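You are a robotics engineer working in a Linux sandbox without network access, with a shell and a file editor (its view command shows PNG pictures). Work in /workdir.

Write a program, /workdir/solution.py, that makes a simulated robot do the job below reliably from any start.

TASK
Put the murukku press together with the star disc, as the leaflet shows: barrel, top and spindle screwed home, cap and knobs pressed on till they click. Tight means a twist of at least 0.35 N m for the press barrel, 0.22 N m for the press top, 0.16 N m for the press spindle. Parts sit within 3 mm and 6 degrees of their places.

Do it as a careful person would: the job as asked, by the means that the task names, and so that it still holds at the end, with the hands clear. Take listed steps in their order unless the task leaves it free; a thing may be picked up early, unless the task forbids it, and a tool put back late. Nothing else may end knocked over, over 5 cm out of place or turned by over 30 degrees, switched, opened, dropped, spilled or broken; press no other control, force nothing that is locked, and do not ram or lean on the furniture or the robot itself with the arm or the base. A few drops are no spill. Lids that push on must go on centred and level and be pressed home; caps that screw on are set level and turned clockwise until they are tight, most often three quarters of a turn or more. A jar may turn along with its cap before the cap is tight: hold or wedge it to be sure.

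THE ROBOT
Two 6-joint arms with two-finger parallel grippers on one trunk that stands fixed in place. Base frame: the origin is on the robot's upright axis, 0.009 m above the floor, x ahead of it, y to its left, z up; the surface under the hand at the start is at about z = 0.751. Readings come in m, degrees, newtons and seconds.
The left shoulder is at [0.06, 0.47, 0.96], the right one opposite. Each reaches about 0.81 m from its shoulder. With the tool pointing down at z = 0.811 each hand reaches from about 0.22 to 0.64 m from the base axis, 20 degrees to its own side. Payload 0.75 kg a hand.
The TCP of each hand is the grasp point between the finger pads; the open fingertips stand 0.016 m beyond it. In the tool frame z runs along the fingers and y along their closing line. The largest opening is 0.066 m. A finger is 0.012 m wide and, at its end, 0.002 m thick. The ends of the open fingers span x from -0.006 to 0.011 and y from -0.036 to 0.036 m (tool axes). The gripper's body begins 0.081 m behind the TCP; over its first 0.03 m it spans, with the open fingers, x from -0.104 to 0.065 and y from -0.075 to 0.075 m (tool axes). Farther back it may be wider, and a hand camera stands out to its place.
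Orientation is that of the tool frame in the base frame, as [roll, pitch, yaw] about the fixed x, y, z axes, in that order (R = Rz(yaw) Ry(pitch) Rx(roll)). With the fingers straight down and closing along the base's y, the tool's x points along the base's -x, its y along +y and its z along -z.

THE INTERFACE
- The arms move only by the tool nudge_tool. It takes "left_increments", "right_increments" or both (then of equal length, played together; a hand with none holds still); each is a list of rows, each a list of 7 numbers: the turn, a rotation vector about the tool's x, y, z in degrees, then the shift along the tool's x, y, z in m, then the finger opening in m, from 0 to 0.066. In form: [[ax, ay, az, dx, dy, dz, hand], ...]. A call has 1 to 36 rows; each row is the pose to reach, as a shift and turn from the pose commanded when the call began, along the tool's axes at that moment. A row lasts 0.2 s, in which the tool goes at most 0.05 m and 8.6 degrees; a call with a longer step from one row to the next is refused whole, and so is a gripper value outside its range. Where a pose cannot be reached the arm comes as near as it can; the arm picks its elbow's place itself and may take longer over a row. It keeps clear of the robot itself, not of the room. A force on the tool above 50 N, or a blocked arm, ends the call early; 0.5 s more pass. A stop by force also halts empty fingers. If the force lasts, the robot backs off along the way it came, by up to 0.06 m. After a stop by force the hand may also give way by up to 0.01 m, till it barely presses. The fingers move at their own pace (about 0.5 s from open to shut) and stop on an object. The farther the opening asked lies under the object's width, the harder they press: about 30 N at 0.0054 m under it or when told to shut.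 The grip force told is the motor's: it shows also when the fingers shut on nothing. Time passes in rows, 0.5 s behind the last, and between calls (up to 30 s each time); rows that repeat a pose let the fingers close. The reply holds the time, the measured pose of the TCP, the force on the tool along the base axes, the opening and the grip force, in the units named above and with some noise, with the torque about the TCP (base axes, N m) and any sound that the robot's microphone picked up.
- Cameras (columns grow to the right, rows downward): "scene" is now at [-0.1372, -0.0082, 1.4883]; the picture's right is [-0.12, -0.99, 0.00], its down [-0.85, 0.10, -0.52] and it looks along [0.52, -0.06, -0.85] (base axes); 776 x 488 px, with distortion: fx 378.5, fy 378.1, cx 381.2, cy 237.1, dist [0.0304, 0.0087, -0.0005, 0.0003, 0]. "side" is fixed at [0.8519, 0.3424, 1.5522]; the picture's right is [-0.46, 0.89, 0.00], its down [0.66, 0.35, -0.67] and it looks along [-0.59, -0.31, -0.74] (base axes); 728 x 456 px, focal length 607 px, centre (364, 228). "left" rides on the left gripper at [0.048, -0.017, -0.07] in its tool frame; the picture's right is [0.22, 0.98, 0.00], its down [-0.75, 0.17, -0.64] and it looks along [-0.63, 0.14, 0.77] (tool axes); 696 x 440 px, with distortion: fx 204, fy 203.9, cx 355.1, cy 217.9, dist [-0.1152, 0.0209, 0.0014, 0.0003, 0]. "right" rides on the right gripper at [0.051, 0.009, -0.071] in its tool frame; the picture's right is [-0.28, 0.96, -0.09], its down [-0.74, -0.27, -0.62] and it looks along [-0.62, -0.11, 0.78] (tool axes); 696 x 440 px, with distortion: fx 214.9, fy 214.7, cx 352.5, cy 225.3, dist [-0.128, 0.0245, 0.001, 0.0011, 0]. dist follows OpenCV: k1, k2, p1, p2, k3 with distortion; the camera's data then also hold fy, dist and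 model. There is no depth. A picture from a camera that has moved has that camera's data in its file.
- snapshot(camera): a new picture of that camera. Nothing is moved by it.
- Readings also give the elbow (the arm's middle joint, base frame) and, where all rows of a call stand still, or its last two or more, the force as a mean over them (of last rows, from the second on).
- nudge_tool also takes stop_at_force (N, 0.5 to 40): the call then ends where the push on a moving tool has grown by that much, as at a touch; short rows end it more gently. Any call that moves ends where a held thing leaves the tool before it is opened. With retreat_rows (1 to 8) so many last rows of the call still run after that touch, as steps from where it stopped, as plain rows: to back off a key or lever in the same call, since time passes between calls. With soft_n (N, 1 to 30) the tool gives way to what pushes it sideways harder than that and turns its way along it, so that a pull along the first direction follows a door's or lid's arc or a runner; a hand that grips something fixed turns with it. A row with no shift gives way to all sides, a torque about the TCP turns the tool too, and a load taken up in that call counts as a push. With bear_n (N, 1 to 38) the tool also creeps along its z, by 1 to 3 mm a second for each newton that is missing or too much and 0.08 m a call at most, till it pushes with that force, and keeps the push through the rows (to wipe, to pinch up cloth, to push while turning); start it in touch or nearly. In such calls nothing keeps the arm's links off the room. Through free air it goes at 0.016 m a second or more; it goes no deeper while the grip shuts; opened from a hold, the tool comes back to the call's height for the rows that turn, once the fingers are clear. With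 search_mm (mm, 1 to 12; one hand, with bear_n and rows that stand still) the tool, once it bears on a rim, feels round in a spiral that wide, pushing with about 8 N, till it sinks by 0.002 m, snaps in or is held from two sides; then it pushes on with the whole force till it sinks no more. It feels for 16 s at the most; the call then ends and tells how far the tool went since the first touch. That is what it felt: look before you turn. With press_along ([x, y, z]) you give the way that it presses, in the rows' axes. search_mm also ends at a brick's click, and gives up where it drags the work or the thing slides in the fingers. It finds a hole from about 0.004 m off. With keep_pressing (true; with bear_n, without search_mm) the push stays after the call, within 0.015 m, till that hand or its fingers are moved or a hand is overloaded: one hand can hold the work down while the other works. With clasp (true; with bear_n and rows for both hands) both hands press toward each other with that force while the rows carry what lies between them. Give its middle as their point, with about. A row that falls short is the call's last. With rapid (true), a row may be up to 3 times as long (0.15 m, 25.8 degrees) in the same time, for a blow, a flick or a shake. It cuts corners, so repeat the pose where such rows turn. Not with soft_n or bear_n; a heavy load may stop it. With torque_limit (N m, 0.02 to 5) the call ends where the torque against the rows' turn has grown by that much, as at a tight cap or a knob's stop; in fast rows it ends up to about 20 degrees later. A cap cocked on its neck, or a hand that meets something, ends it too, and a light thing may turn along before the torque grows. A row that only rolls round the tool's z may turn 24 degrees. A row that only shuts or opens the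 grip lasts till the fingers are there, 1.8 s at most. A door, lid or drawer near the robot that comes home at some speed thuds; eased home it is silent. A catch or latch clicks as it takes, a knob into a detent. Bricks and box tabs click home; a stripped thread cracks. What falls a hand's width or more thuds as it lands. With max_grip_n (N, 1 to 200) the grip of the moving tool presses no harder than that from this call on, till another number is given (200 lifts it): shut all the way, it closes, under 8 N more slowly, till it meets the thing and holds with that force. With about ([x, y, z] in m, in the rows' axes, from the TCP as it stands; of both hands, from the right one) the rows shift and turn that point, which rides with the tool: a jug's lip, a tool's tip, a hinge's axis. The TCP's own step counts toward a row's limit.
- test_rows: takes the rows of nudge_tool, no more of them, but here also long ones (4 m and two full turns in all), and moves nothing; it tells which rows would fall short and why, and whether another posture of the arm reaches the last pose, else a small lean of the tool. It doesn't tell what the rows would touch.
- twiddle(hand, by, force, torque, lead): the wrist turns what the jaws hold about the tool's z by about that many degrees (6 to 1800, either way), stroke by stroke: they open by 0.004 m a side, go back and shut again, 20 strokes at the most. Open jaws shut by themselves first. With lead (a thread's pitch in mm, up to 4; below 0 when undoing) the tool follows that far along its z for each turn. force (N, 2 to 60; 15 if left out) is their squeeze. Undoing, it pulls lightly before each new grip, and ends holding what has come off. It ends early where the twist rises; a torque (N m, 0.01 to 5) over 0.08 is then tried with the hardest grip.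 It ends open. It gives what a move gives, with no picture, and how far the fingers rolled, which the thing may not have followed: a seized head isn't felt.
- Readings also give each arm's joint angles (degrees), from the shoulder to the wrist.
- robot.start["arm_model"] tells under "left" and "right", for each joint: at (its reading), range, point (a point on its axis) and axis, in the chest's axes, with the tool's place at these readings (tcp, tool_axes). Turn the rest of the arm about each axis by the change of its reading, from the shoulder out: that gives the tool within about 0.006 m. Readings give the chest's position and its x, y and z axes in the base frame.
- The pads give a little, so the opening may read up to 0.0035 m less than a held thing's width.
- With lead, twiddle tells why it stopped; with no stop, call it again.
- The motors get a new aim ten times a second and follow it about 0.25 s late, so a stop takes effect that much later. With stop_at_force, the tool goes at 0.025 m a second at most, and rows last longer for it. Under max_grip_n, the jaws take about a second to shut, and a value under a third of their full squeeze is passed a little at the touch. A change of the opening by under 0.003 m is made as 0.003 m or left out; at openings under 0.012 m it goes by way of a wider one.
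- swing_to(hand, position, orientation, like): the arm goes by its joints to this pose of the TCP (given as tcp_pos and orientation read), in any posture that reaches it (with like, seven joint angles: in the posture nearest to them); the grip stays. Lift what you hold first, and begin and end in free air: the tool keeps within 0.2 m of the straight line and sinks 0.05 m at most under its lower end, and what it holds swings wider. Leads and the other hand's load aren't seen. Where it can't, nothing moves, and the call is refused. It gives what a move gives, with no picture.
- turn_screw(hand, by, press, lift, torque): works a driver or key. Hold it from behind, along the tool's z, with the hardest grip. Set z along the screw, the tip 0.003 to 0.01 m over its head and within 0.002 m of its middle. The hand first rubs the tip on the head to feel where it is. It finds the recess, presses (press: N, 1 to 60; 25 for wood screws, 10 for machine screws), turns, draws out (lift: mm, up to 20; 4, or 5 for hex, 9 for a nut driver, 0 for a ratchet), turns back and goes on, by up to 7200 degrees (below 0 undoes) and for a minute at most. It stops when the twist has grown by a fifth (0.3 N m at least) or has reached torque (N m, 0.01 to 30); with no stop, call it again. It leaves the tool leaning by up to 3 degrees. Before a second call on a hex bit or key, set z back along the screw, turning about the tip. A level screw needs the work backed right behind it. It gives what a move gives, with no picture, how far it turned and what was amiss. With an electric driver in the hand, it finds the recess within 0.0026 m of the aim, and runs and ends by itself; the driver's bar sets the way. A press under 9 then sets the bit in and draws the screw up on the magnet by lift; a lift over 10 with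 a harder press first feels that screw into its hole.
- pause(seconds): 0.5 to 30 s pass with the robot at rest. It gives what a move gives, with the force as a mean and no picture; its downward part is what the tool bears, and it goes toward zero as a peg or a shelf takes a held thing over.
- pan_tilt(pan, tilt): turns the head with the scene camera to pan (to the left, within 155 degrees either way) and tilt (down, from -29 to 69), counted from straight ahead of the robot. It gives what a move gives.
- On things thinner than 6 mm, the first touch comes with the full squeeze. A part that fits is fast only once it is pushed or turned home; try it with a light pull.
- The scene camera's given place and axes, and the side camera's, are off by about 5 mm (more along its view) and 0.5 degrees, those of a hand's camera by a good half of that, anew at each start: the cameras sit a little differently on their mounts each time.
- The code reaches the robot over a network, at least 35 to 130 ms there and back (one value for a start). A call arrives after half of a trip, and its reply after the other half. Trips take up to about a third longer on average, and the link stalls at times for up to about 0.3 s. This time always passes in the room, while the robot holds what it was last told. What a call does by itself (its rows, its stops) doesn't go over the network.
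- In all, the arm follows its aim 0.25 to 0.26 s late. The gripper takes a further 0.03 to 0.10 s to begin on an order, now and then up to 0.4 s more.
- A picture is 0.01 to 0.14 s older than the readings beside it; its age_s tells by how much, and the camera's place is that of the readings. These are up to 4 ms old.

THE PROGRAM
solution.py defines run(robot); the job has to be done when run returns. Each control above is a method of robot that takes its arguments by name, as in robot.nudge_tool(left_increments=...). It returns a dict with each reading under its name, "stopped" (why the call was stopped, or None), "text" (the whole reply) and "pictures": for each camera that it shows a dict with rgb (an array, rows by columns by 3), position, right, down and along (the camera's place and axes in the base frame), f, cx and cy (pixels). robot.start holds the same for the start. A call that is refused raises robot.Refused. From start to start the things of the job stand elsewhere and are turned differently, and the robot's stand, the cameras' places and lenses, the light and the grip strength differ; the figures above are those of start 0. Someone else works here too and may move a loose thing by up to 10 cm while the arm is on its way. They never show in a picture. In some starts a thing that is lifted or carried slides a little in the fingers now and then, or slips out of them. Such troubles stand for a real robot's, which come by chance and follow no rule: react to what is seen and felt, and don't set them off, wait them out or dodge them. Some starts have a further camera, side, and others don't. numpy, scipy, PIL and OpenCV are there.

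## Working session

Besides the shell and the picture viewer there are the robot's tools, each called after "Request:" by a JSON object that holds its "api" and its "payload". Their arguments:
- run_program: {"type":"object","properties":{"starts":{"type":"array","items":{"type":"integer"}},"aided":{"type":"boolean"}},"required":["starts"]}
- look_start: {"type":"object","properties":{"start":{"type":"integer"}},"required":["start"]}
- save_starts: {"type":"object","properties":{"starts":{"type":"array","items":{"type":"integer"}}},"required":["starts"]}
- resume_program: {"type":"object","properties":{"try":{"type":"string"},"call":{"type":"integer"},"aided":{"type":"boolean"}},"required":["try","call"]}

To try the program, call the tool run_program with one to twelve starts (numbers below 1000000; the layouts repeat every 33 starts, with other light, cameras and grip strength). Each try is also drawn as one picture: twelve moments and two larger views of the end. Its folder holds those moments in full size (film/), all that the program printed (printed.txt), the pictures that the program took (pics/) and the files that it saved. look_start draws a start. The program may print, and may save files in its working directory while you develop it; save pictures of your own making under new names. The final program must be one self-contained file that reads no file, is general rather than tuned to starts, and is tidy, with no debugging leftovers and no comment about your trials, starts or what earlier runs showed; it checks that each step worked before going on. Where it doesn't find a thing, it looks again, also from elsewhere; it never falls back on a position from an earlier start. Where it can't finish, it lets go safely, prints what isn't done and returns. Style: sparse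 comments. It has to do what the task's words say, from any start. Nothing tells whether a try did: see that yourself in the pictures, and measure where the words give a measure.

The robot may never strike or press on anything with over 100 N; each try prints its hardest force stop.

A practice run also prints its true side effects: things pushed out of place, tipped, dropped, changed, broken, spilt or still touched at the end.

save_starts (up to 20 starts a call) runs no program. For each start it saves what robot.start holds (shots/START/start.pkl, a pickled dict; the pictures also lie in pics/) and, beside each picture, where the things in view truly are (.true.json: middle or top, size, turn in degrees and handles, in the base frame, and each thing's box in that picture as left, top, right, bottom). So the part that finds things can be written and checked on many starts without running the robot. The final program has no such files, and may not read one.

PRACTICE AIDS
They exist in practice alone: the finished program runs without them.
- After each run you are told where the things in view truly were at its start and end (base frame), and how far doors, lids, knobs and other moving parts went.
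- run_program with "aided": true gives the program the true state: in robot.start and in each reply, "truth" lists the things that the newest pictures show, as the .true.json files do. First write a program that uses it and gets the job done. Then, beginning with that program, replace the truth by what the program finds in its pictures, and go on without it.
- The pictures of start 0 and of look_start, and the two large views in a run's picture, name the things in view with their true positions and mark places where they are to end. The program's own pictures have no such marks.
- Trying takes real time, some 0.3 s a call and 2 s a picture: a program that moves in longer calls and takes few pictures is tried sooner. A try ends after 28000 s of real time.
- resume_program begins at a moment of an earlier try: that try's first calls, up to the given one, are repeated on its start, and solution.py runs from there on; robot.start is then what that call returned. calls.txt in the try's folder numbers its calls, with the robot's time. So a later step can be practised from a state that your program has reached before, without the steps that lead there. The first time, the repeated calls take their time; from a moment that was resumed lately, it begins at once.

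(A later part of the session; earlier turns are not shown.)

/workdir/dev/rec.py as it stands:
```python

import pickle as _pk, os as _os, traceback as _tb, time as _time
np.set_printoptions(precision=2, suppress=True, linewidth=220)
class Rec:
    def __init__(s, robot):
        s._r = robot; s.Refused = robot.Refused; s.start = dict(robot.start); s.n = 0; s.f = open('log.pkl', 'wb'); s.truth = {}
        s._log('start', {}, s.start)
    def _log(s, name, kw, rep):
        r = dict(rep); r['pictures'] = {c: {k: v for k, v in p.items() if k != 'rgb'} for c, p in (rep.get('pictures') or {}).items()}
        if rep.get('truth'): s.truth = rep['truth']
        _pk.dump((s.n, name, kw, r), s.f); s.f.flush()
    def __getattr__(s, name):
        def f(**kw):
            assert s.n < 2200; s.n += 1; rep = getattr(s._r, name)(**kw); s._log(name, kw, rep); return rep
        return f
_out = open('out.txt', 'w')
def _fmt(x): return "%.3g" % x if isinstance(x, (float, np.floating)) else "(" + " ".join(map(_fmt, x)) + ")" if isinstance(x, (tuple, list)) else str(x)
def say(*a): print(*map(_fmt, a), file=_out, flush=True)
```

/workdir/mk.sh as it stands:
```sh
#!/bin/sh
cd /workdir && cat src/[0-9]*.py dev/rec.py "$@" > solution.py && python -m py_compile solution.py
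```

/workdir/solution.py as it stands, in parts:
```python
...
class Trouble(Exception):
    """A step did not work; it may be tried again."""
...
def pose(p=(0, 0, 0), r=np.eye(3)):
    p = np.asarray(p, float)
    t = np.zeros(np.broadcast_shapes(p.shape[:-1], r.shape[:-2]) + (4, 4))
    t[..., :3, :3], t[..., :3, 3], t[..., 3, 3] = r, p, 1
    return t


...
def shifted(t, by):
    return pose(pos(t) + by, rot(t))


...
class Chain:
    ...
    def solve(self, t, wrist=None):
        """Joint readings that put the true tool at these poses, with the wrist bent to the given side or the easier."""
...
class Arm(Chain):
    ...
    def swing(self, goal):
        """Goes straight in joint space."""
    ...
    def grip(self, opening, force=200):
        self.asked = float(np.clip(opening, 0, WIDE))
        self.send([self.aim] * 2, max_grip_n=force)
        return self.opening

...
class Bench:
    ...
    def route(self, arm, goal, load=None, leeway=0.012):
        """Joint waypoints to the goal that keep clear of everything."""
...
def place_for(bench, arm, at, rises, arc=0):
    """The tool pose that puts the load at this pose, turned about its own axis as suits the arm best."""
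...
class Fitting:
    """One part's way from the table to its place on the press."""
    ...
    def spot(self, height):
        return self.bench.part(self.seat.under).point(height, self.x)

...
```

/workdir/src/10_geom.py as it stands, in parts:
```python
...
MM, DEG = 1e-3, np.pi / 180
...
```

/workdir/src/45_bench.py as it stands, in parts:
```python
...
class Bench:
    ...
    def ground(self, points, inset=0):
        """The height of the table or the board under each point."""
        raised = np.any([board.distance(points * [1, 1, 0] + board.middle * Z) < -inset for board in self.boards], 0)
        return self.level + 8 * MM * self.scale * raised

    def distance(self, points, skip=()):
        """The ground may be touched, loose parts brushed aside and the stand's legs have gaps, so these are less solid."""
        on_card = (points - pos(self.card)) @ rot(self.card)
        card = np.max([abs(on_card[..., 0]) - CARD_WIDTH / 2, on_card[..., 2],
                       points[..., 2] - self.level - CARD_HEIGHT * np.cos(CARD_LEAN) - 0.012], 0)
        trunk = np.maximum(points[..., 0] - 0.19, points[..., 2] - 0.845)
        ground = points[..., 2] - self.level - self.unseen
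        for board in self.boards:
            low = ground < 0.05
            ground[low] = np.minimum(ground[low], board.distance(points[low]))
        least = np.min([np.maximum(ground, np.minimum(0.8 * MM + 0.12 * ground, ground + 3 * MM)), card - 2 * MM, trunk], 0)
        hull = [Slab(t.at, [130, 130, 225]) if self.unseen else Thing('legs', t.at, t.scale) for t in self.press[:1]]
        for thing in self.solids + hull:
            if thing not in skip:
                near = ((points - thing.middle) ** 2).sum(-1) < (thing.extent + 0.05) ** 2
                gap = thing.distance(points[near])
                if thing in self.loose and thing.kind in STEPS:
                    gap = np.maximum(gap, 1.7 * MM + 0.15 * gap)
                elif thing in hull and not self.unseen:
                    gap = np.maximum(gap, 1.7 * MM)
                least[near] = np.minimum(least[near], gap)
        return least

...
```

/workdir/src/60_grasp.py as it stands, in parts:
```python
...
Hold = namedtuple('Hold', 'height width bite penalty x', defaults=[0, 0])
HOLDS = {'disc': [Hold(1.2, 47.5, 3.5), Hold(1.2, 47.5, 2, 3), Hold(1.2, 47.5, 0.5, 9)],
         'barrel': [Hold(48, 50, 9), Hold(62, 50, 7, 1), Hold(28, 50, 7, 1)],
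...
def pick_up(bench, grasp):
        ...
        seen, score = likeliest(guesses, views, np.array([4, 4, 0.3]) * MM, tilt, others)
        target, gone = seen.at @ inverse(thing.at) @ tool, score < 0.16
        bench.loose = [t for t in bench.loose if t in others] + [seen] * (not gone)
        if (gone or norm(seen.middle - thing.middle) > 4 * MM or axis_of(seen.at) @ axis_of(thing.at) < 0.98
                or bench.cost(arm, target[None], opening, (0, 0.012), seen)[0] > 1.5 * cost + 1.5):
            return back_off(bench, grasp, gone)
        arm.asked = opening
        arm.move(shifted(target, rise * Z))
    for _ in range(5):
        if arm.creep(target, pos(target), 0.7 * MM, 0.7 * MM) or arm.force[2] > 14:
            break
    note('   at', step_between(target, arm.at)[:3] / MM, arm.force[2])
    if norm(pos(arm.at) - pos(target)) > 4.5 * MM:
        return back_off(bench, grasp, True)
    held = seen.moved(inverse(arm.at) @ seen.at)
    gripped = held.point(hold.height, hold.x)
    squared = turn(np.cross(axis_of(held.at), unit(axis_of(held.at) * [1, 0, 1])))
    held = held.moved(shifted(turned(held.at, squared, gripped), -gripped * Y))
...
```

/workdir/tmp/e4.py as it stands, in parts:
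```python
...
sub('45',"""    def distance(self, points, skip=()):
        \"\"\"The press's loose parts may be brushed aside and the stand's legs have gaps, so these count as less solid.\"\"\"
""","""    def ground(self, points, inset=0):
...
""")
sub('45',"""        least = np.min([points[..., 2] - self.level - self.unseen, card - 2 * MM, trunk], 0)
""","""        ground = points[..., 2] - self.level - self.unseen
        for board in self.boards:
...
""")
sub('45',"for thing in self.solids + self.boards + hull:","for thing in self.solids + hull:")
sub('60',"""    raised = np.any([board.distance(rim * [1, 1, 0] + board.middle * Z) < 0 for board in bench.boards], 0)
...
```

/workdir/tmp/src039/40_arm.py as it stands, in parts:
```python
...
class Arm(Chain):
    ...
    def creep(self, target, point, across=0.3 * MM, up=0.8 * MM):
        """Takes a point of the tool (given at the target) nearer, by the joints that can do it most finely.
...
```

```bash
cd /workdir && cat > dev/drop.py <<'E'
_offer, _rng = Fitting.offer, np.random.default_rng()
def _drop_offer(self):
    if not hasattr(self, 'dropped'):
        self.dropped = _rng.random() < (0.6 if self.kind == 'disc' else 0.3)
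        if self.dropped:
            bench, arm = self.bench, self.arm; share = max(_rng.uniform(-0.3, 0.4), 0)
            if share:
                tool = place_for(bench, arm, pose(self.spot(self.seat.rest)), self.rises, self.arc)
                via = bench.route(arm, arm.solve(shifted(tool, self.rises[-1] * Z), arm.solve(tool)[4]), arm.load)[0]
                arm.swing(arm.q + share * (via - arm.q))
            say('DROP', self.bot.robot.n, share); arm.grip(arm.opening + 0.008); arm.grip(0)
            raise Trouble('dropped for practice')
    return _offer(self)
Fitting.offer = _drop_offer
E
sed -i 's/s.n < 2200/s.n < 2600/' dev/rec.py; ./mk.sh dev/main.py dev/drop.py; rm -rf tmp/src040; cp -r src tmp/src040; ./py tmp/p1.py 3 15 2>&1 | tail -22 | cut -c1-150; python -m pyflakes solution.py 2>&1 | head
```

```text
3 29s 211 dis 2 l20 h0 o14 | bar 2 l90 h0 o14 s337/0 | pis 1 l30 h0 o14 | top 0 l30 h0 o14 s337/0 | spi 2 l80 h0 o14[inf>shift 9] a11 s180/12 | han 4 
15 18s 212 dis 2 r10 h0 o14 | bar 1 l50 h0 o14 s337/0 | pis 1 l50 h0 o14 | top 0 r30 h0 o14 s337/0 | spi 1 r40 h0 o9 a11 s337/0 | han 1 r20 h0 o14 | c
python3.13: No module named pyflakes
```

```bash
cd /workdir && cat > tmp/e7.py <<'E'
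from tmp.ed import *
sub('45',"The ground may be touched, loose parts brushed aside and the stand's legs have gaps, so these are less solid.","The press's loose parts may be brushed aside and the stand's legs have gaps, so these count as less solid.")
sub('45',"""        ground = points[..., 2] - self.level - self.unseen
        for board in self.boards:
            low = ground < 0.05
            ground[low] = np.minimum(ground[low], board.distance(points[low]))
        least = np.min([np.maximum(ground, np.minimum(0.8 * MM + 0.12 * ground, ground + 3 * MM)), card - 2 * MM, trunk], 0)
""","""        least = np.min([points[..., 2] - self.level - self.unseen, card - 2 * MM, trunk], 0)
""")
sub('45',"for thing in self.solids + hull:","for thing in self.solids + self.boards + hull:")
sub('60',"Hold(1.2, 47.5, 2, 3), Hold(1.2, 47.5, 0.5, 9)]","Hold(1.2, 47.5, -3, 6)]")
sub('60',"""    for _ in range(5):
        if arm.creep(target""","""    if hold.bite < 0:
        # A flat part is taken with the fingertips on the ground.
        target = shifted(target, (hold.bite - 2.5) * MM * Z)
    for _ in range(5):
        if arm.creep(target""")
E
PYTHONPATH=. python tmp/e7.py; ./mk.sh dev/main.py dev/drop.py; rm -rf tmp/src040; cp -r src tmp/src040
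```

```text
(no output)
```

Request:
{"api": "run_program", "payload": {"starts": [13,15,19,37,10,41,42,43,44,45,46,47], "aided": true}}

```text
start 13: the program ran to its end; ended at 1464 s after 1123 calls; force stops 0; side effects: mp spindle on the floor; picture: runs/040_start13/film.png
truly, at the start (base frame, m): press stand middle [0.448, -0.121, 0.792], turned -107.0 degrees; star disc middle [0.428, 0.108, 0.772], turned -120.0 degrees; press piston middle [0.501, 0.1, 0.798], turned -48.0 degrees; cross handle middle [0.336, -0.459, 0.766], turned 173.0 degrees; press barrel middle [0.517, 0.179, 0.789], turned -171.0 degrees; press top middle [0.518, 0.038, 0.778], turned -177.0 degrees; press spindle middle [0.35, -0.09, 0.764], turned -148.0 degrees; spindle cap middle [0.511, -0.462, 0.761], turned -49.0 degrees; wooden knob middle [0.379, -0.268, 0.774], turned -123.0 degrees; wooden knob middle [0.301, -0.263, 0.766], turned -146.0 degrees; ribbon disc middle [0.417, 0.032, 0.772], turned -100.0 degrees; pinhole disc middle [0.442, 0.18, 0.772], turned -100.0 degrees; disc board middle [0.477, 0.098, 0.763], turned -100.0 degrees; spindle board middle [0.413, -0.323, 0.773], turned -90.0 degrees; murukku leaflet middle [0.654, -0.032, 0.887], turned -100.0 degrees
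truly, at the end (base frame, m): press stand middle [0.446, -0.117, 0.792], turned -144.0 degrees; star disc middle [0.447, -0.118, 0.819], turned 152.0 degrees; press piston middle [0.445, -0.117, 0.856], turned -138.0 degrees; cross handle middle [0.336, -0.459, 0.766], turned 173.0 degrees; press barrel middle [0.446, -0.117, 0.857], turned -121.0 degrees; press top middle [0.446, -0.117, 0.898], turned 9.0 degrees; press spindle middle [-0.084, 0.816, 0.004], turned 130.0 degrees; spindle cap middle [0.511, -0.462, 0.761], turned -49.0 degrees; wooden knob middle [0.379, -0.268, 0.774], turned -123.0 degrees; wooden knob middle [0.301, -0.263, 0.766], turned -146.0 degrees; spindle board middle [0.413, -0.323, 0.773], turned -90.0 degrees; bottle cap middle [0.508, -0.641, 0.773], turned -25.0 degrees; press plate middle [0.596, 0.555, 0.788], turned to -0.0 degrees (shut 0.0, open 112.0); press lever middle [0.629, 0.565, 0.822], turned to -0.0 degrees (shut 0.0, open 140.0); puri press middle [0.595, 0.556, 0.789], turned -75.0 degrees
truly, parts that move: press plate turns from 0 (shut) to 112 (open) degrees: -0 at the start, -0 to -0 on the way, -0 at the end; press lever turns from 0 (shut) to 140 (open) degrees: -0 at the start, -0 to -0 on the way, -0 at the end
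barrel: dropped for practice
piston: dropped for practice
top: dropped for practice
spindle: stopped (right hand): the held thing left the tool; the commanded pose is now the measured one
spindle: it is not to be seen
spindle: it is not to be seen
spindle: it is not to be seen
spindle: it is not to be seen
spindle: it is not to be seen
spindle: it is not to be seen

start 15: the program ran to its end; ended at 1782 s after 1152 calls; force stops 0; side effects: none; picture: runs/040_start15/film.png
truly, at the start (base frame, m): press stand middle [0.409, -0.154, 0.801], turned -87.0 degrees; star disc middle [0.374, 0.053, 0.783], turned 108.0 degrees; press piston middle [0.405, 0.226, 0.799], turned 112.0 degrees; cross handle middle [0.302, -0.479, 0.776], turned -79.0 degrees; press barrel middle [0.479, 0.114, 0.808], turned -179.0 degrees; press top middle [0.457, -0.02, 0.788], turned -171.0 degrees; press spindle middle [0.443, -0.278, 0.78], turned 47.0 degrees; spindle cap middle [0.398, -0.345, 0.778], turned -20.0 degrees; wooden knob middle [0.304, -0.275, 0.776], turned -102.0 degrees; wooden knob middle [0.337, -0.544, 0.775], turned -125.0 degrees; pinhole disc middle [0.372, 0.135, 0.783], turned -90.0 degrees; ribbon disc middle [0.371, -0.029, 0.783], turned -90.0 degrees; disc board middle [0.42, 0.053, 0.773], turned -90.0 degrees; spindle board middle [0.426, -0.378, 0.783], turned -98.0 degrees; murukku leaflet middle [0.617, -0.051, 0.897], turned -91.0 degrees
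truly, at the end (base frame, m): press stand middle [0.414, -0.159, 0.801], turned -94.0 degrees; star disc middle [0.413, -0.159, 0.827], turned 116.0 degrees; press piston middle [0.414, -0.16, 0.862], turned 13.0 degrees; cross handle middle [0.414, -0.159, 0.967], turned -7.0 degrees; press barrel middle [0.414, -0.159, 0.863], turned -32.0 degrees; press top middle [0.414, -0.159, 0.903], turned -45.0 degrees; press spindle middle [0.414, -0.159, 0.935], turned -66.0 degrees; spindle cap middle [0.414, -0.159, 0.973], turned 32.0 degrees; wooden knob middle [0.364, -0.154, 0.978], turned 172.0 degrees; wooden knob middle [0.464, -0.165, 0.978], turned -45.0 degrees; press lever middle [0.489, 0.507, 0.832], turned to -0.0 degrees (shut 0.0, open 140.0); press plate middle [0.455, 0.516, 0.798], turned to -0.0 degrees (shut 0.0, open 112.0); puri press middle [0.454, 0.517, 0.799], turned -106.0 degrees; spindle board middle [0.432, -0.374, 0.783], turned -98.0 degrees; bottle cap middle [0.563, -0.651, 0.783], turned -38.0 degrees
truly, parts that move: press lever turns from 0 (shut) to 140 (open) degrees: -0 at the start, -0 to -0 on the way, -0 at the end; press plate turns from 0 (shut) to 112 (open) degrees: -0 at the start, -0 to -0 on the way, -0 at the end
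disc: dropped for practice
spindle: dropped for practice
handle: stopped (right hand): the held thing left the tool; the commanded pose is now the measured one
cap: dropped for practice

start 19: the program ran to its end; ended at 1521 s after 992 calls; force stops 0; side effects: none; picture: runs/040_start19/film.png
truly, at the start (base frame, m): press stand middle [0.455, -0.025, 0.796], turned -100.0 degrees; star disc middle [0.414, 0.196, 0.775], turned 94.0 degrees; press piston middle [0.517, 0.165, 0.801], turned 86.0 degrees; cross handle middle [0.47, -0.344, 0.778], turned 142.0 degrees; press barrel middle [0.527, 0.263, 0.792], turned 18.0 degrees; press top middle [0.49, 0.099, 0.781], turned -81.0 degrees; press spindle middle [0.327, -0.39, 0.771], turned 38.0 degrees; spindle cap middle [0.472, -0.171, 0.772], turned 68.0 degrees; wooden knob middle [0.388, -0.368, 0.777], turned -128.0 degrees; wooden knob middle [0.536, -0.241, 0.769], turned -153.0 degrees; ribbon disc middle [0.407, 0.114, 0.775], turned -98.0 degrees; disc board middle [0.468, 0.189, 0.766], turned -98.0 degrees; pinhole disc middle [0.429, 0.276, 0.775], turned -98.0 degrees; murukku leaflet middle [0.653, 0.055, 0.891], turned -98.0 degrees; spindle board middle [0.404, -0.267, 0.777], turned -91.0 degrees
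truly, at the end (base frame, m): press stand middle [0.458, -0.038, 0.796], turned -153.0 degrees; star disc middle [0.459, -0.038, 0.823], turned -50.0 degrees; press piston middle [0.459, -0.038, 0.86], turned 104.0 degrees; cross handle middle [0.458, -0.038, 0.971], turned -1.0 degrees; press barrel middle [0.458, -0.038, 0.862], turned 141.0 degrees; press top middle [0.458, -0.038, 0.903], turned 2.0 degrees; press spindle middle [0.458, -0.038, 0.937], turned 63.0 degrees; spindle cap middle [0.458, -0.038, 0.977], turned 75.0 degrees; wooden knob middle [0.511, -0.039, 0.982], turned -115.0 degrees; wooden knob middle [0.405, -0.037, 0.982], turned -137.0 degrees; bottle cap middle [0.528, -0.541, 0.776], turned -35.0 degrees; pinhole disc middle [0.429, 0.276, 0.775], turned -98.0 degrees; press lever middle [0.597, 0.616, 0.825], turned to -0.0 degrees (shut 0.0, open 140.0); spindle board middle [0.403, -0.266, 0.777], turned -90.0 degrees; press plate middle [0.573, 0.642, 0.791], turned to -0.0 degrees (shut 0.0, open 112.0); puri press middle [0.574, 0.643, 0.792], turned -140.0 degrees
truly, parts that move: press lever turns from 0 (shut) to 140 (open) degrees: -0 at the start, -0 to -0 on the way, -0 at the end; press plate turns from 0 (shut) to 112 (open) degrees: -0 at the start, -0 to -0 on the way, -0 at the end
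disc: dropped for practice

start 37: the program ran to its end; ended at 639 s after 518 calls; force stops 0; side effects: none; picture: runs/040_start37/film.png
truly, at the start (base frame, m): press stand middle [0.511, -0.148, 0.803], turned -79.0 degrees; star disc middle [0.422, 0.064, 0.783], turned 106.0 degrees; press piston middle [0.487, 0.082, 0.809], turned 101.0 degrees; cross handle middle [0.516, -0.405, 0.784], turned 167.0 degrees; press barrel middle [0.477, 0.156, 0.8], turned 102.0 degrees; press top middle [0.537, -0.005, 0.789], turned 39.0 degrees; press spindle middle [0.438, -0.355, 0.78], turned 175.0 degrees; spindle cap middle [0.555, -0.524, 0.77], turned -141.0 degrees; wooden knob middle [0.494, -0.353, 0.788], turned 158.0 degrees; wooden knob middle [0.482, -0.318, 0.784], turned -77.0 degrees; pinhole disc middle [0.412, 0.148, 0.783], turned -83.0 degrees; ribbon disc middle [0.431, -0.015, 0.783], turned -83.0 degrees; disc board middle [0.469, 0.072, 0.773], turned -83.0 degrees; spindle board middle [0.537, -0.356, 0.783], turned -74.0 degrees
truly, at the end (base frame, m): press stand middle [0.512, -0.148, 0.803], turned -78.0 degrees; star disc middle [0.511, -0.147, 0.83], turned 108.0 degrees; press piston middle [0.483, 0.091, 0.809], turned 97.0 degrees; cross handle middle [0.516, -0.405, 0.784], turned 167.0 degrees; press barrel middle [0.579, -0.022, 0.792], turned -160.0 degrees; press top middle [0.509, 0.01, 0.789], turned 27.0 degrees; press spindle middle [0.438, -0.355, 0.78], turned 175.0 degrees; spindle cap middle [0.555, -0.524, 0.77], turned -141.0 degrees; wooden knob middle [0.494, -0.353, 0.788], turned 158.0 degrees; wooden knob middle [0.482, -0.318, 0.784], turned -77.0 degrees; press lever middle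 [0.47, 0.538, 0.832], turned to -0.0 degrees (shut 0.0, open 140.0); press plate middle [0.439, 0.555, 0.798], turned to -0.0 degrees (shut 0.0, open 112.0); puri press middle [0.439, 0.557, 0.798], turned -121.0 degrees; spindle board middle [0.537, -0.356, 0.783], turned -74.0 degrees
truly, parts that move: press lever turns from 0 (shut) to 140 (open) degrees: -0 at the start, -0 to -0 on the way, -0 at the end; press plate turns from 0 (shut) to 112 (open) degrees: -0 at the start, -0 to -0 on the way, -0 at the end
disc: dropped for practice
barrel: the fingers did not close on it
barrel: no hand can take hold of it
barrel: no hand can take hold of it
barrel: it is not to be seen
barrel: it is not to be seen
barrel: it is not to be seen
barrel: it is not to be seen

start 10: the program ran to its end; ended at 1282 s after 962 calls; force stops 0; side effects: mp spindle on the floor; picture: runs/040_start10/film.png
truly, at the start (base frame, m): press stand middle [0.508, 0.048, 0.803], turned -98.0 degrees; star disc middle [0.4, 0.248, 0.785], turned -73.0 degrees; press piston middle [0.482, 0.266, 0.81], turned -87.0 degrees; cross handle middle [0.629, -0.203, 0.785], turned 6.0 degrees; press barrel middle [0.398, 0.413, 0.792], turned 6.0 degrees; press top middle [0.489, 0.2, 0.79], turned -130.0 degrees; press spindle middle [0.455, -0.268, 0.775], turned -114.0 degrees; spindle cap middle [0.512, -0.363, 0.771], turned 59.0 degrees; wooden knob middle [0.424, -0.114, 0.777], turned 35.0 degrees; wooden knob middle [0.558, -0.238, 0.785], turned -16.0 degrees; pinhole disc middle [0.389, 0.323, 0.785], turned -78.0 degrees; spindle board middle [0.556, -0.152, 0.784], turned -88.0 degrees; ribbon disc middle [0.422, 0.176, 0.785], turned -78.0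 degrees; disc board middle [0.453, 0.259, 0.775], turned -78.0 degrees; murukku leaflet middle [0.666, 0.206, 0.898], turned -78.0 degrees
truly, at the end (base frame, m): press stand middle [0.495, 0.057, 0.803], turned -161.0 degrees; star disc middle [0.495, 0.056, 0.829], turned 119.0 degrees; press piston middle [0.495, 0.057, 0.866], turned -83.0 degrees; cross handle middle [0.631, -0.202, 0.785], turned 6.0 degrees; press barrel middle [0.495, 0.057, 0.867], turned -106.0 degrees; press top middle [0.495, 0.057, 0.908], turned -61.0 degrees; press spindle middle [0.622, -0.814, 0.015], turned 2.0 degrees; spindle cap middle [0.512, -0.363, 0.771], turned 59.0 degrees; wooden knob middle [0.424, -0.114, 0.777], turned 35.0 degrees; wooden knob middle [0.558, -0.24, 0.784], turned -107.0 degrees; press lever middle [0.427, 0.717, 0.833], turned to -0.0 degrees (shut 0.0, open 140.0); pinhole disc middle [0.39, 0.322, 0.785], turned -78.0 degrees; press plate middle [0.393, 0.71, 0.799], turned to -0.0 degrees (shut 0.0, open 112.0); puri press middle [0.392, 0.711, 0.799], turned -80.0 degrees; disc board middle [0.453, 0.259, 0.775], turned -78.0 degrees
truly, parts that move: press lever turns from 0 (shut) to 140 (open) degrees: -0 at the start, -0 to -0 on the way, -0 at the end; press plate turns from 0 (shut) to 112 (open) degrees: -0 at the start, -0 to -0 on the way, -0 at the end
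disc: dropped for practice
barrel: dropped for practice
spindle: dropped for practice
spindle: it is not to be seen
spindle: it is not to be seen
spindle: it is not to be seen
spindle: it is not to be seen
spindle: it is not to be seen
spindle: it is not to be seen

start 41: the program ran to its end; ended at 1961 s after 1384 calls; force stops 0; side effects: none; picture: runs/040_start41/film.png
truly, at the start (base frame, m): press stand middle [0.388, -0.134, 0.79], turned -87.0 degrees; star disc middle [0.363, 0.091, 0.771], turned 78.0 degrees; press piston middle [0.477, 0.105, 0.796], turned -35.0 degrees; cross handle middle [0.369, -0.475, 0.772], turned -68.0 degrees; press barrel middle [0.466, 0.251, 0.779], turned 175.0 degrees; press top middle [0.437, 0.024, 0.776], turned 55.0 degrees; press spindle middle [0.377, -0.284, 0.77], turned -124.0 degrees; spindle cap middle [0.255, -0.251, 0.758], turned -67.0 degrees; wooden knob middle [0.272, -0.134, 0.764], turned -175.0 degrees; wooden knob middle [0.302, -0.378, 0.772], turned 25.0 degrees; ribbon disc middle [0.349, 0.019, 0.771], turned -101.0 degrees; pinhole disc middle [0.377, 0.17, 0.771], turned -101.0 degrees; disc board middle [0.415, 0.085, 0.761], turned -101.0 degrees; murukku leaflet middle [0.598, -0.041, 0.885], turned -101.0 degrees; spindle board middle [0.357, -0.36, 0.771], turned -111.0 degrees
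truly, at the end (base frame, m): press stand middle [0.386, -0.131, 0.79], turned -95.0 degrees; star disc middle [0.388, -0.131, 0.817], turned -11.0 degrees; press piston middle [0.387, -0.13, 0.854], turned 175.0 degrees; cross handle middle [0.386, -0.131, 0.964], turned 175.0 degrees; press barrel middle [0.386, -0.131, 0.856], turned 100.0 degrees; press top middle [0.386, -0.131, 0.897], turned 106.0 degrees; press spindle middle [0.386, -0.131, 0.93], turned -122.0 degrees; spindle cap middle [0.386, -0.131, 0.97], turned 127.0 degrees; wooden knob middle [0.334, -0.126, 0.975], turned -148.0 degrees; wooden knob middle [0.439, -0.135, 0.975], turned -92.0 degrees; spindle board middle [0.357, -0.36, 0.771], turned -111.0 degrees; press lever middle [0.561, 0.508, 0.82], turned to -0.0 degrees (shut 0.0, open 140.0); bottle cap middle [0.436, -0.642, 0.771], turned -19.0 degrees; press plate middle [0.539, 0.536, 0.786], turned to -0.0 degrees (shut 0.0, open 112.0); puri press middle [0.539, 0.537, 0.786], turned -143.0 degrees
truly, parts that move: press lever turns from 0 (shut) to 140 (open) degrees: -0 at the start, -0 to -0 on the way, -0 at the end; press plate turns from 0 (shut) to 112 (open) degrees: -0 at the start, -0 to -0 on the way, -0 at the end
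disc: dropped for practice
piston: dropped for practice
piston: it is not to be seen
top: dropped for practice
cap: dropped for practice

start 42: the program ran to its end; ended at 1751 s after 1193 calls; force stops 0; side effects: none; picture: runs/040_start42/film.png
truly, at the start (base frame, m): press stand middle [0.47, -0.009, 0.791], turned -98.0 degrees; star disc middle [0.41, 0.216, 0.772], turned 77.0 degrees; press piston middle [0.51, 0.37, 0.79], turned -142.0 degrees; cross handle middle [0.558, -0.348, 0.765], turned 57.0 degrees; press barrel middle [0.494, 0.233, 0.788], turned 26.0 degrees; press top middle [0.506, 0.124, 0.777], turned -124.0 degrees; press spindle middle [0.382, -0.381, 0.763], turned -164.0 degrees; spindle cap middle [0.342, -0.303, 0.759], turned -131.0 degrees; wooden knob middle [0.338, 0.01, 0.764], turned -9.0 degrees; wooden knob middle [0.588, -0.141, 0.764], turned -30.0 degrees; ribbon disc middle [0.408, 0.131, 0.771], turned -90.0 degrees; spindle board middle [0.461, -0.215, 0.772], turned -90.0 degrees; disc board middle [0.458, 0.215, 0.762], turned -90.0 degrees; pinhole disc middle [0.407, 0.298, 0.772], turned -90.0 degrees; murukku leaflet middle [0.655, 0.118, 0.886], turned -90.0 degrees
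truly, at the end (base frame, m): press stand middle [0.472, -0.023, 0.791], turned -132.0 degrees; star disc middle [0.472, -0.024, 0.819], turned -56.0 degrees; press piston middle [0.471, -0.023, 0.857], turned 102.0 degrees; cross handle middle [0.472, -0.023, 0.968], turned 6.0 degrees; press barrel middle [0.472, -0.023, 0.858], turned -133.0 degrees; press top middle [0.472, -0.023, 0.9], turned 80.0 degrees; press spindle middle [0.472, -0.023, 0.934], turned -53.0 degrees; spindle cap middle [0.472, -0.023, 0.974], turned -41.0 degrees; wooden knob middle [0.525, -0.017, 0.98], turned 102.0 degrees; wooden knob middle [0.419, -0.029, 0.98], turned 65.0 degrees; press lever middle [0.515, 0.675, 0.821], turned to -0.0 degrees (shut 0.0, open 140.0); pinhole disc middle [0.408, 0.298, 0.772], turned -90.0 degrees; press plate middle [0.48, 0.681, 0.786], turned to -0.0 degrees (shut 0.0, open 112.0); puri press middle [0.48, 0.682, 0.787], turned -102.0 degrees; bottle cap middle [0.617, -0.484, 0.771], turned -71.0 degrees
truly, parts that move: press lever turns from 0 (shut) to 140 (open) degrees: -0 at the start, -0 to -0 on the way, -0 at the end; press plate turns from 0 (shut) to 112 (open) degrees: -0 at the start, -0 to -0 on the way, -0 at the end
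disc: dropped for practice
spindle: dropped for practice

start 43: the program ran to its end; ended at 1807 s after 1386 calls; force stops 1, the hardest at 50 N; side effects: mp spindle on the floor; picture: runs/040_start43/film.png
truly, at the start (base frame, m): press stand middle [0.508, 0.048, 0.803], turned -98.0 degrees; star disc middle [0.4, 0.248, 0.785], turned -73.0 degrees; press piston middle [0.482, 0.266, 0.81], turned -87.0 degrees; cross handle middle [0.631, -0.203, 0.785], turned 6.0 degrees; press barrel middle [0.408, 0.414, 0.792], turned 4.0 degrees; press top middle [0.489, 0.2, 0.79], turned -130.0 degrees; press spindle middle [0.458, -0.267, 0.775], turned -94.0 degrees; spindle cap middle [0.512, -0.363, 0.771], turned 59.0 degrees; wooden knob middle [0.424, -0.114, 0.776], turned -3.0 degrees; wooden knob middle [0.545, -0.259, 0.785], turned -46.0 degrees; ribbon disc middle [0.422, 0.176, 0.785], turned -78.0 degrees; pinhole disc middle [0.389, 0.323, 0.785], turned -78.0 degrees; disc board middle [0.453, 0.259, 0.775], turned -78.0 degrees; murukku leaflet middle [0.666, 0.206, 0.898], turned -78.0 degrees; spindle board middle [0.558, -0.152, 0.784], turned -88.0 degrees
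truly, at the end (base frame, m): press stand middle [0.482, 0.061, 0.803], turned -138.0 degrees; star disc middle [0.473, 0.22, 0.775], turned -92.0 degrees; press piston middle [0.483, 0.061, 0.864], turned -175.0 degrees; cross handle middle [0.631, -0.202, 0.785], turned 6.0 degrees; press barrel middle [0.482, 0.061, 0.867], turned -18.0 degrees; press top middle [0.482, 0.061, 0.908], turned 83.0 degrees; press spindle middle [-0.65, -1.269, 0.015], turned -76.0 degrees; spindle cap middle [0.512, -0.363, 0.771], turned 59.0 degrees; wooden knob middle [0.424, -0.114, 0.776], turned -3.0 degrees; wooden knob middle [0.528, -0.297, 0.777], turned 73.0 degrees; press lever middle [0.427, 0.717, 0.833], turned to -0.0 degrees (shut 0.0, open 140.0); pinhole disc middle [0.396, 0.312, 0.785], turned -77.0 degrees; press plate middle [0.393, 0.71, 0.799], turned to -0.0 degrees (shut 0.0, open 112.0); puri press middle [0.392, 0.711, 0.799], turned -80.0 degrees; disc board middle [0.459, 0.248, 0.775], turned -77.0 degrees; ribbon disc middle [0.42, 0.191, 0.781], turned -92.0 degrees
truly, parts that move: press lever turns from 0 (shut) to 140 (open) degrees: -0 at the start, -0 to -0 on the way, -0 at the end; press plate turns from 0 (shut) to 112 (open) degrees: -0 at the start, -0 to -0 on the way, -0 at the end
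disc: dropped for practice
disc: stopped in row 3 (left hand): the held thing left the tool; the commanded pose is now the measured one
disc: it slipped out of the fingers
disc: it does not sit in its place
disc: it does not sit in its place
disc: it does not sit in its place
spindle: dropped for practice
spindle: it is not to be seen
spindle: it is not to be seen
spindle: it is not to be seen
spindle: it is not to be seen
spindle: it is not to be seen
spindle: it is not to be seen

start 44: the program ran to its end; ended at 768 s after 612 calls; force stops 0; side effects: none; picture: runs/040_start44/film.png
truly, at the start (base frame, m): press stand middle [0.42, 0.08, 0.795], turned -80.0 degrees; star disc middle [0.303, 0.298, 0.772], turned -83.0 degrees; press piston middle [0.306, 0.066, 0.793], turned 177.0 degrees; cross handle middle [0.484, -0.248, 0.775], turned -164.0 degrees; press barrel middle [0.369, 0.435, 0.787], turned 75.0 degrees; press top middle [0.394, 0.226, 0.779], turned 173.0 degrees; press spindle middle [0.541, -0.084, 0.768], turned 49.0 degrees; spindle cap middle [0.574, -0.132, 0.76], turned -170.0 degrees; wooden knob middle [0.583, -0.185, 0.766], turned -89.0 degrees; wooden knob middle [0.443, -0.205, 0.775], turned -174.0 degrees; spindle board middle [0.441, -0.137, 0.774], turned -80.0 degrees; murukku leaflet middle [0.581, 0.228, 0.886], turned -80.0 degrees; ribbon disc middle [0.319, 0.218, 0.772], turned -82.0 degrees; disc board middle [0.357, 0.302, 0.762], turned -82.0 degrees; pinhole disc middle [0.296, 0.371, 0.772], turned -82.0 degrees
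truly, at the end (base frame, m): press stand middle [0.42, 0.08, 0.795], turned -80.0 degrees; star disc middle [0.321, 0.277, 0.787], turned -95.0 degrees; press piston middle [0.306, 0.066, 0.793], turned 177.0 degrees; cross handle middle [0.484, -0.248, 0.775], turned -164.0 degrees; press barrel middle [0.369, 0.435, 0.787], turned 75.0 degrees; press top middle [0.394, 0.226, 0.779], turned 173.0 degrees; press spindle middle [0.541, -0.084, 0.768], turned 49.0 degrees; spindle cap middle [0.574, -0.132, 0.76], turned -170.0 degrees; wooden knob middle [0.583, -0.185, 0.766], turned -89.0 degrees; wooden knob middle [0.443, -0.205, 0.775], turned -174.0 degrees; pinhole disc middle [0.296, 0.371, 0.772], turned -82.0 degrees; press lever middle [0.344, 0.719, 0.821], turned to -0.0 degrees (shut 0.0, open 140.0); press plate middle [0.319, 0.743, 0.787], turned to -0.0 degrees (shut 0.0, open 112.0); disc board middle [0.358, 0.302, 0.762], turned -82.0 degrees; puri press middle [0.319, 0.744, 0.788], turned -135.0 degrees; ribbon disc middle [0.319, 0.218, 0.772], turned -82.0 degrees
truly, parts that move: press lever turns from 0 (shut) to 140 (open) degrees: -0 at the start, -0 to -0 on the way, -0 at the end; press plate turns from 0 (shut) to 112 (open) degrees: -0 at the start, -0 to -0 on the way, -0 at the end
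disc: dropped for practice
disc: it is not to be seen
disc: it is not to be seen
disc: it is not to be seen
disc: it is not to be seen
disc: it is not to be seen
disc: it is not to be seen

start 45: the program ran to its end; ended at 672 s after 551 calls; force stops 0; side effects: mp barrel on the floor; picture: runs/040_start45/film.png
truly, at the start (base frame, m): press stand middle [0.435, 0.034, 0.807], turned -92.0 degrees; star disc middle [0.362, 0.245, 0.787], turned -91.0 degrees; press piston middle [0.43, 0.309, 0.814], turned 137.0 degrees; cross handle middle [0.383, -0.169, 0.787], turned -110.0 degrees; press barrel middle [0.354, 0.405, 0.796], turned 147.0 degrees; press top middle [0.447, 0.17, 0.793], turned -68.0 degrees; press spindle middle [0.485, -0.098, 0.787], turned -50.0 degrees; spindle cap middle [0.529, -0.071, 0.783], turned 119.0 degrees; wooden knob middle [0.628, -0.227, 0.78], turned 163.0 degrees; wooden knob middle [0.508, -0.28, 0.788], turned -172.0 degrees; pinhole disc middle [0.359, 0.325, 0.787], turned -86.0 degrees; disc board middle [0.417, 0.252, 0.777], turned -86.0 degrees; ribbon disc middle [0.37, 0.172, 0.787], turned -86.0 degrees; murukku leaflet middle [0.629, 0.172, 0.901], turned -84.0 degrees; spindle board middle [0.49, -0.187, 0.788], turned -81.0 degrees
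truly, at the end (base frame, m): press stand middle [0.435, 0.034, 0.807], turned -92.0 degrees; star disc middle [0.435, 0.034, 0.835], turned 136.0 degrees; press piston middle [0.431, 0.309, 0.814], turned 137.0 degrees; cross handle middle [0.383, -0.169, 0.787], turned -110.0 degrees; press barrel middle [-0.631, 0.35, 0.036], turned -74.0 degrees; press top middle [0.448, 0.17, 0.793], turned -68.0 degrees; press spindle middle [0.485, -0.098, 0.787], turned -50.0 degrees; spindle cap middle [0.529, -0.071, 0.783], turned 119.0 degrees; wooden knob middle [0.628, -0.227, 0.78], turned 163.0 degrees; wooden knob middle [0.508, -0.28, 0.788], turned -172.0 degrees; pinhole disc middle [0.359, 0.325, 0.787], turned -86.0 degrees; press lever middle [0.432, 0.721, 0.836], turned to -0.0 degrees (shut 0.0, open 140.0); press plate middle [0.397, 0.723, 0.802], turned to -0.0 degrees (shut 0.0, open 112.0); puri press middle [0.396, 0.724, 0.802], turned -96.0 degrees; disc board middle [0.417, 0.252, 0.777], turned -86.0 degrees; ribbon disc middle [0.371, 0.172, 0.787], turned -86.0 degrees
truly, parts that move: press lever turns from 0 (shut) to 140 (open) degrees: -0 at the start, -0 to -0 on the way, -0 at the end; press plate turns from 0 (shut) to 112 (open) degrees: -0 at the start, -0 to -0 on the way, -0 at the end
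barrel: dropped for practice
barrel: it is not to be seen
barrel: it is not to be seen
barrel: it is not to be seen
barrel: it is not to be seen
barrel: it is not to be seen
barrel: it is not to be seen

start 46: the program ran to its end; ended at 761 s after 561 calls; force stops 0; side effects: none; picture: runs/040_start46/film.png
truly, at the start (base frame, m): press stand middle [0.448, -0.121, 0.792], turned -107.0 degrees; star disc middle [0.428, 0.108, 0.772], turned -120.0 degrees; press piston middle [0.501, 0.1, 0.798], turned -48.0 degrees; cross handle middle [0.336, -0.459, 0.766], turned 173.0 degrees; press barrel middle [0.517, 0.179, 0.789], turned -170.0 degrees; press top middle [0.518, 0.038, 0.778], turned -177.0 degrees; press spindle middle [0.347, -0.084, 0.764], turned -168.0 degrees; spindle cap middle [0.511, -0.462, 0.761], turned -49.0 degrees; wooden knob middle [0.379, -0.268, 0.774], turned -123.0 degrees; wooden knob middle [0.301, -0.263, 0.766], turned -145.0 degrees; ribbon disc middle [0.417, 0.032, 0.772], turned -100.0 degrees; pinhole disc middle [0.442, 0.18, 0.772], turned -100.0 degrees; disc board middle [0.477, 0.098, 0.763], turned -100.0 degrees; murukku leaflet middle [0.654, -0.032, 0.887], turned -100.0 degrees; spindle board middle [0.413, -0.323, 0.773], turned -90.0 degrees
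truly, at the end (base frame, m): press stand middle [0.448, -0.121, 0.792], turned -107.0 degrees; star disc middle [0.448, -0.116, 0.825], turned 103.0 degrees; press piston middle [0.513, 0.112, 0.798], turned -38.0 degrees; cross handle middle [0.336, -0.459, 0.766], turned 173.0 degrees; press barrel middle [0.523, 0.181, 0.789], turned 116.0 degrees; press top middle [0.543, 0.03, 0.778], turned -174.0 degrees; press spindle middle [0.347, -0.084, 0.764], turned -168.0 degrees; spindle cap middle [0.511, -0.462, 0.761], turned -49.0 degrees; wooden knob middle [0.379, -0.268, 0.774], turned -123.0 degrees; wooden knob middle [0.301, -0.263, 0.766], turned -145.0 degrees; ribbon disc middle [0.431, 0.025, 0.772], turned -99.0 degrees; disc board middle [0.489, 0.091, 0.763], turned -97.0 degrees; murukku leaflet middle [0.658, -0.032, 0.887], turned -100.0 degrees; pinhole disc middle [0.449, 0.172, 0.772], turned -98.0 degrees; spindle board middle [0.413, -0.323, 0.773], turned -90.0 degrees; big kneading bowl middle [0.75, -0.366, 0.812], turned -100.0 degrees
truly, parts that move: press plate turns from 0 (shut) to 112 (open) degrees: -0 at the start, -0 to -0 on the way, -0 at the end; press lever turns from 0 (shut) to 140 (open) degrees: -0 at the start, -0 to -0 on the way, -0 at the end
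disc: dropped for practice
disc: it does not sit in its place
disc: it does not sit in its place
disc: it does not sit in its place
disc: it does not sit in its place
disc: it does not sit in its place
disc: it does not sit in its place

start 47: the program ran to its end; ended at 1561 s after 1093 calls; force stops 0; side effects: none; picture: runs/040_start47/film.png
truly, at the start (base frame, m): press stand middle [0.396, -0.091, 0.791], turned -82.0 degrees; star disc middle [0.385, 0.112, 0.774], turned 91.0 degrees; press piston middle [0.473, 0.113, 0.798], turned 20.0 degrees; cross handle middle [0.345, -0.288, 0.774], turned 39.0 degrees; press barrel middle [0.525, 0.234, 0.781], turned 36.0 degrees; press top middle [0.472, 0.033, 0.778], turned 31.0 degrees; press spindle middle [0.389, -0.378, 0.772], turned 45.0 degrees; spindle cap middle [0.497, -0.254, 0.768], turned -157.0 degrees; wooden knob middle [0.552, -0.263, 0.765], turned -165.0 degrees; wooden knob middle [0.412, -0.446, 0.765], turned 0.0 degrees; ribbon disc middle [0.383, 0.037, 0.774], turned -96.0 degrees; pinhole disc middle [0.398, 0.182, 0.774], turned -96.0 degrees; disc board middle [0.442, 0.104, 0.763], turned -96.0 degrees; murukku leaflet middle [0.64, -0.01, 0.887], turned -95.0 degrees; spindle board middle [0.411, -0.313, 0.773], turned -97.0 degrees
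truly, at the end (base frame, m): press stand middle [0.394, -0.09, 0.791], turned -56.0 degrees; star disc middle [0.394, -0.09, 0.818], turned 165.0 degrees; press piston middle [0.394, -0.09, 0.854], turned 7.0 degrees; cross handle middle [0.394, -0.09, 0.961], turned -173.0 degrees; press barrel middle [0.394, -0.09, 0.855], turned -176.0 degrees; press top middle [0.394, -0.09, 0.896], turned 118.0 degrees; press spindle middle [0.394, -0.09, 0.928], turned 132.0 degrees; spindle cap middle [0.394, -0.09, 0.967], turned -107.0 degrees; wooden knob middle [0.343, -0.097, 0.972], turned -167.0 degrees; wooden knob middle [0.445, -0.083, 0.972], turned -129.0 degrees; press lever middle [0.553, 0.553, 0.822], turned to -0.0 degrees (shut 0.0, open 140.0); press plate middle [0.522, 0.569, 0.788], turned to -0.0 degrees (shut 0.0, open 112.0); puri press middle [0.522, 0.57, 0.788], turned -117.0 degrees; spindle board middle [0.411, -0.313, 0.773], turned -97.0 degrees; bottle cap middle [0.54, -0.607, 0.772], turned -79.0 degrees
truly, parts that move: press lever turns from 0 (shut) to 140 (open) degrees: -0 at the start, -0 to -0 on the way, -0 at the end; press plate turns from 0 (shut) to 112 (open) degrees: -0 at the start, -0 to -0 on the way, -0 at the end
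top: dropped for practice
spindle: dropped for practice
knob: dropped for practice
knob: it does not sit in its place
```

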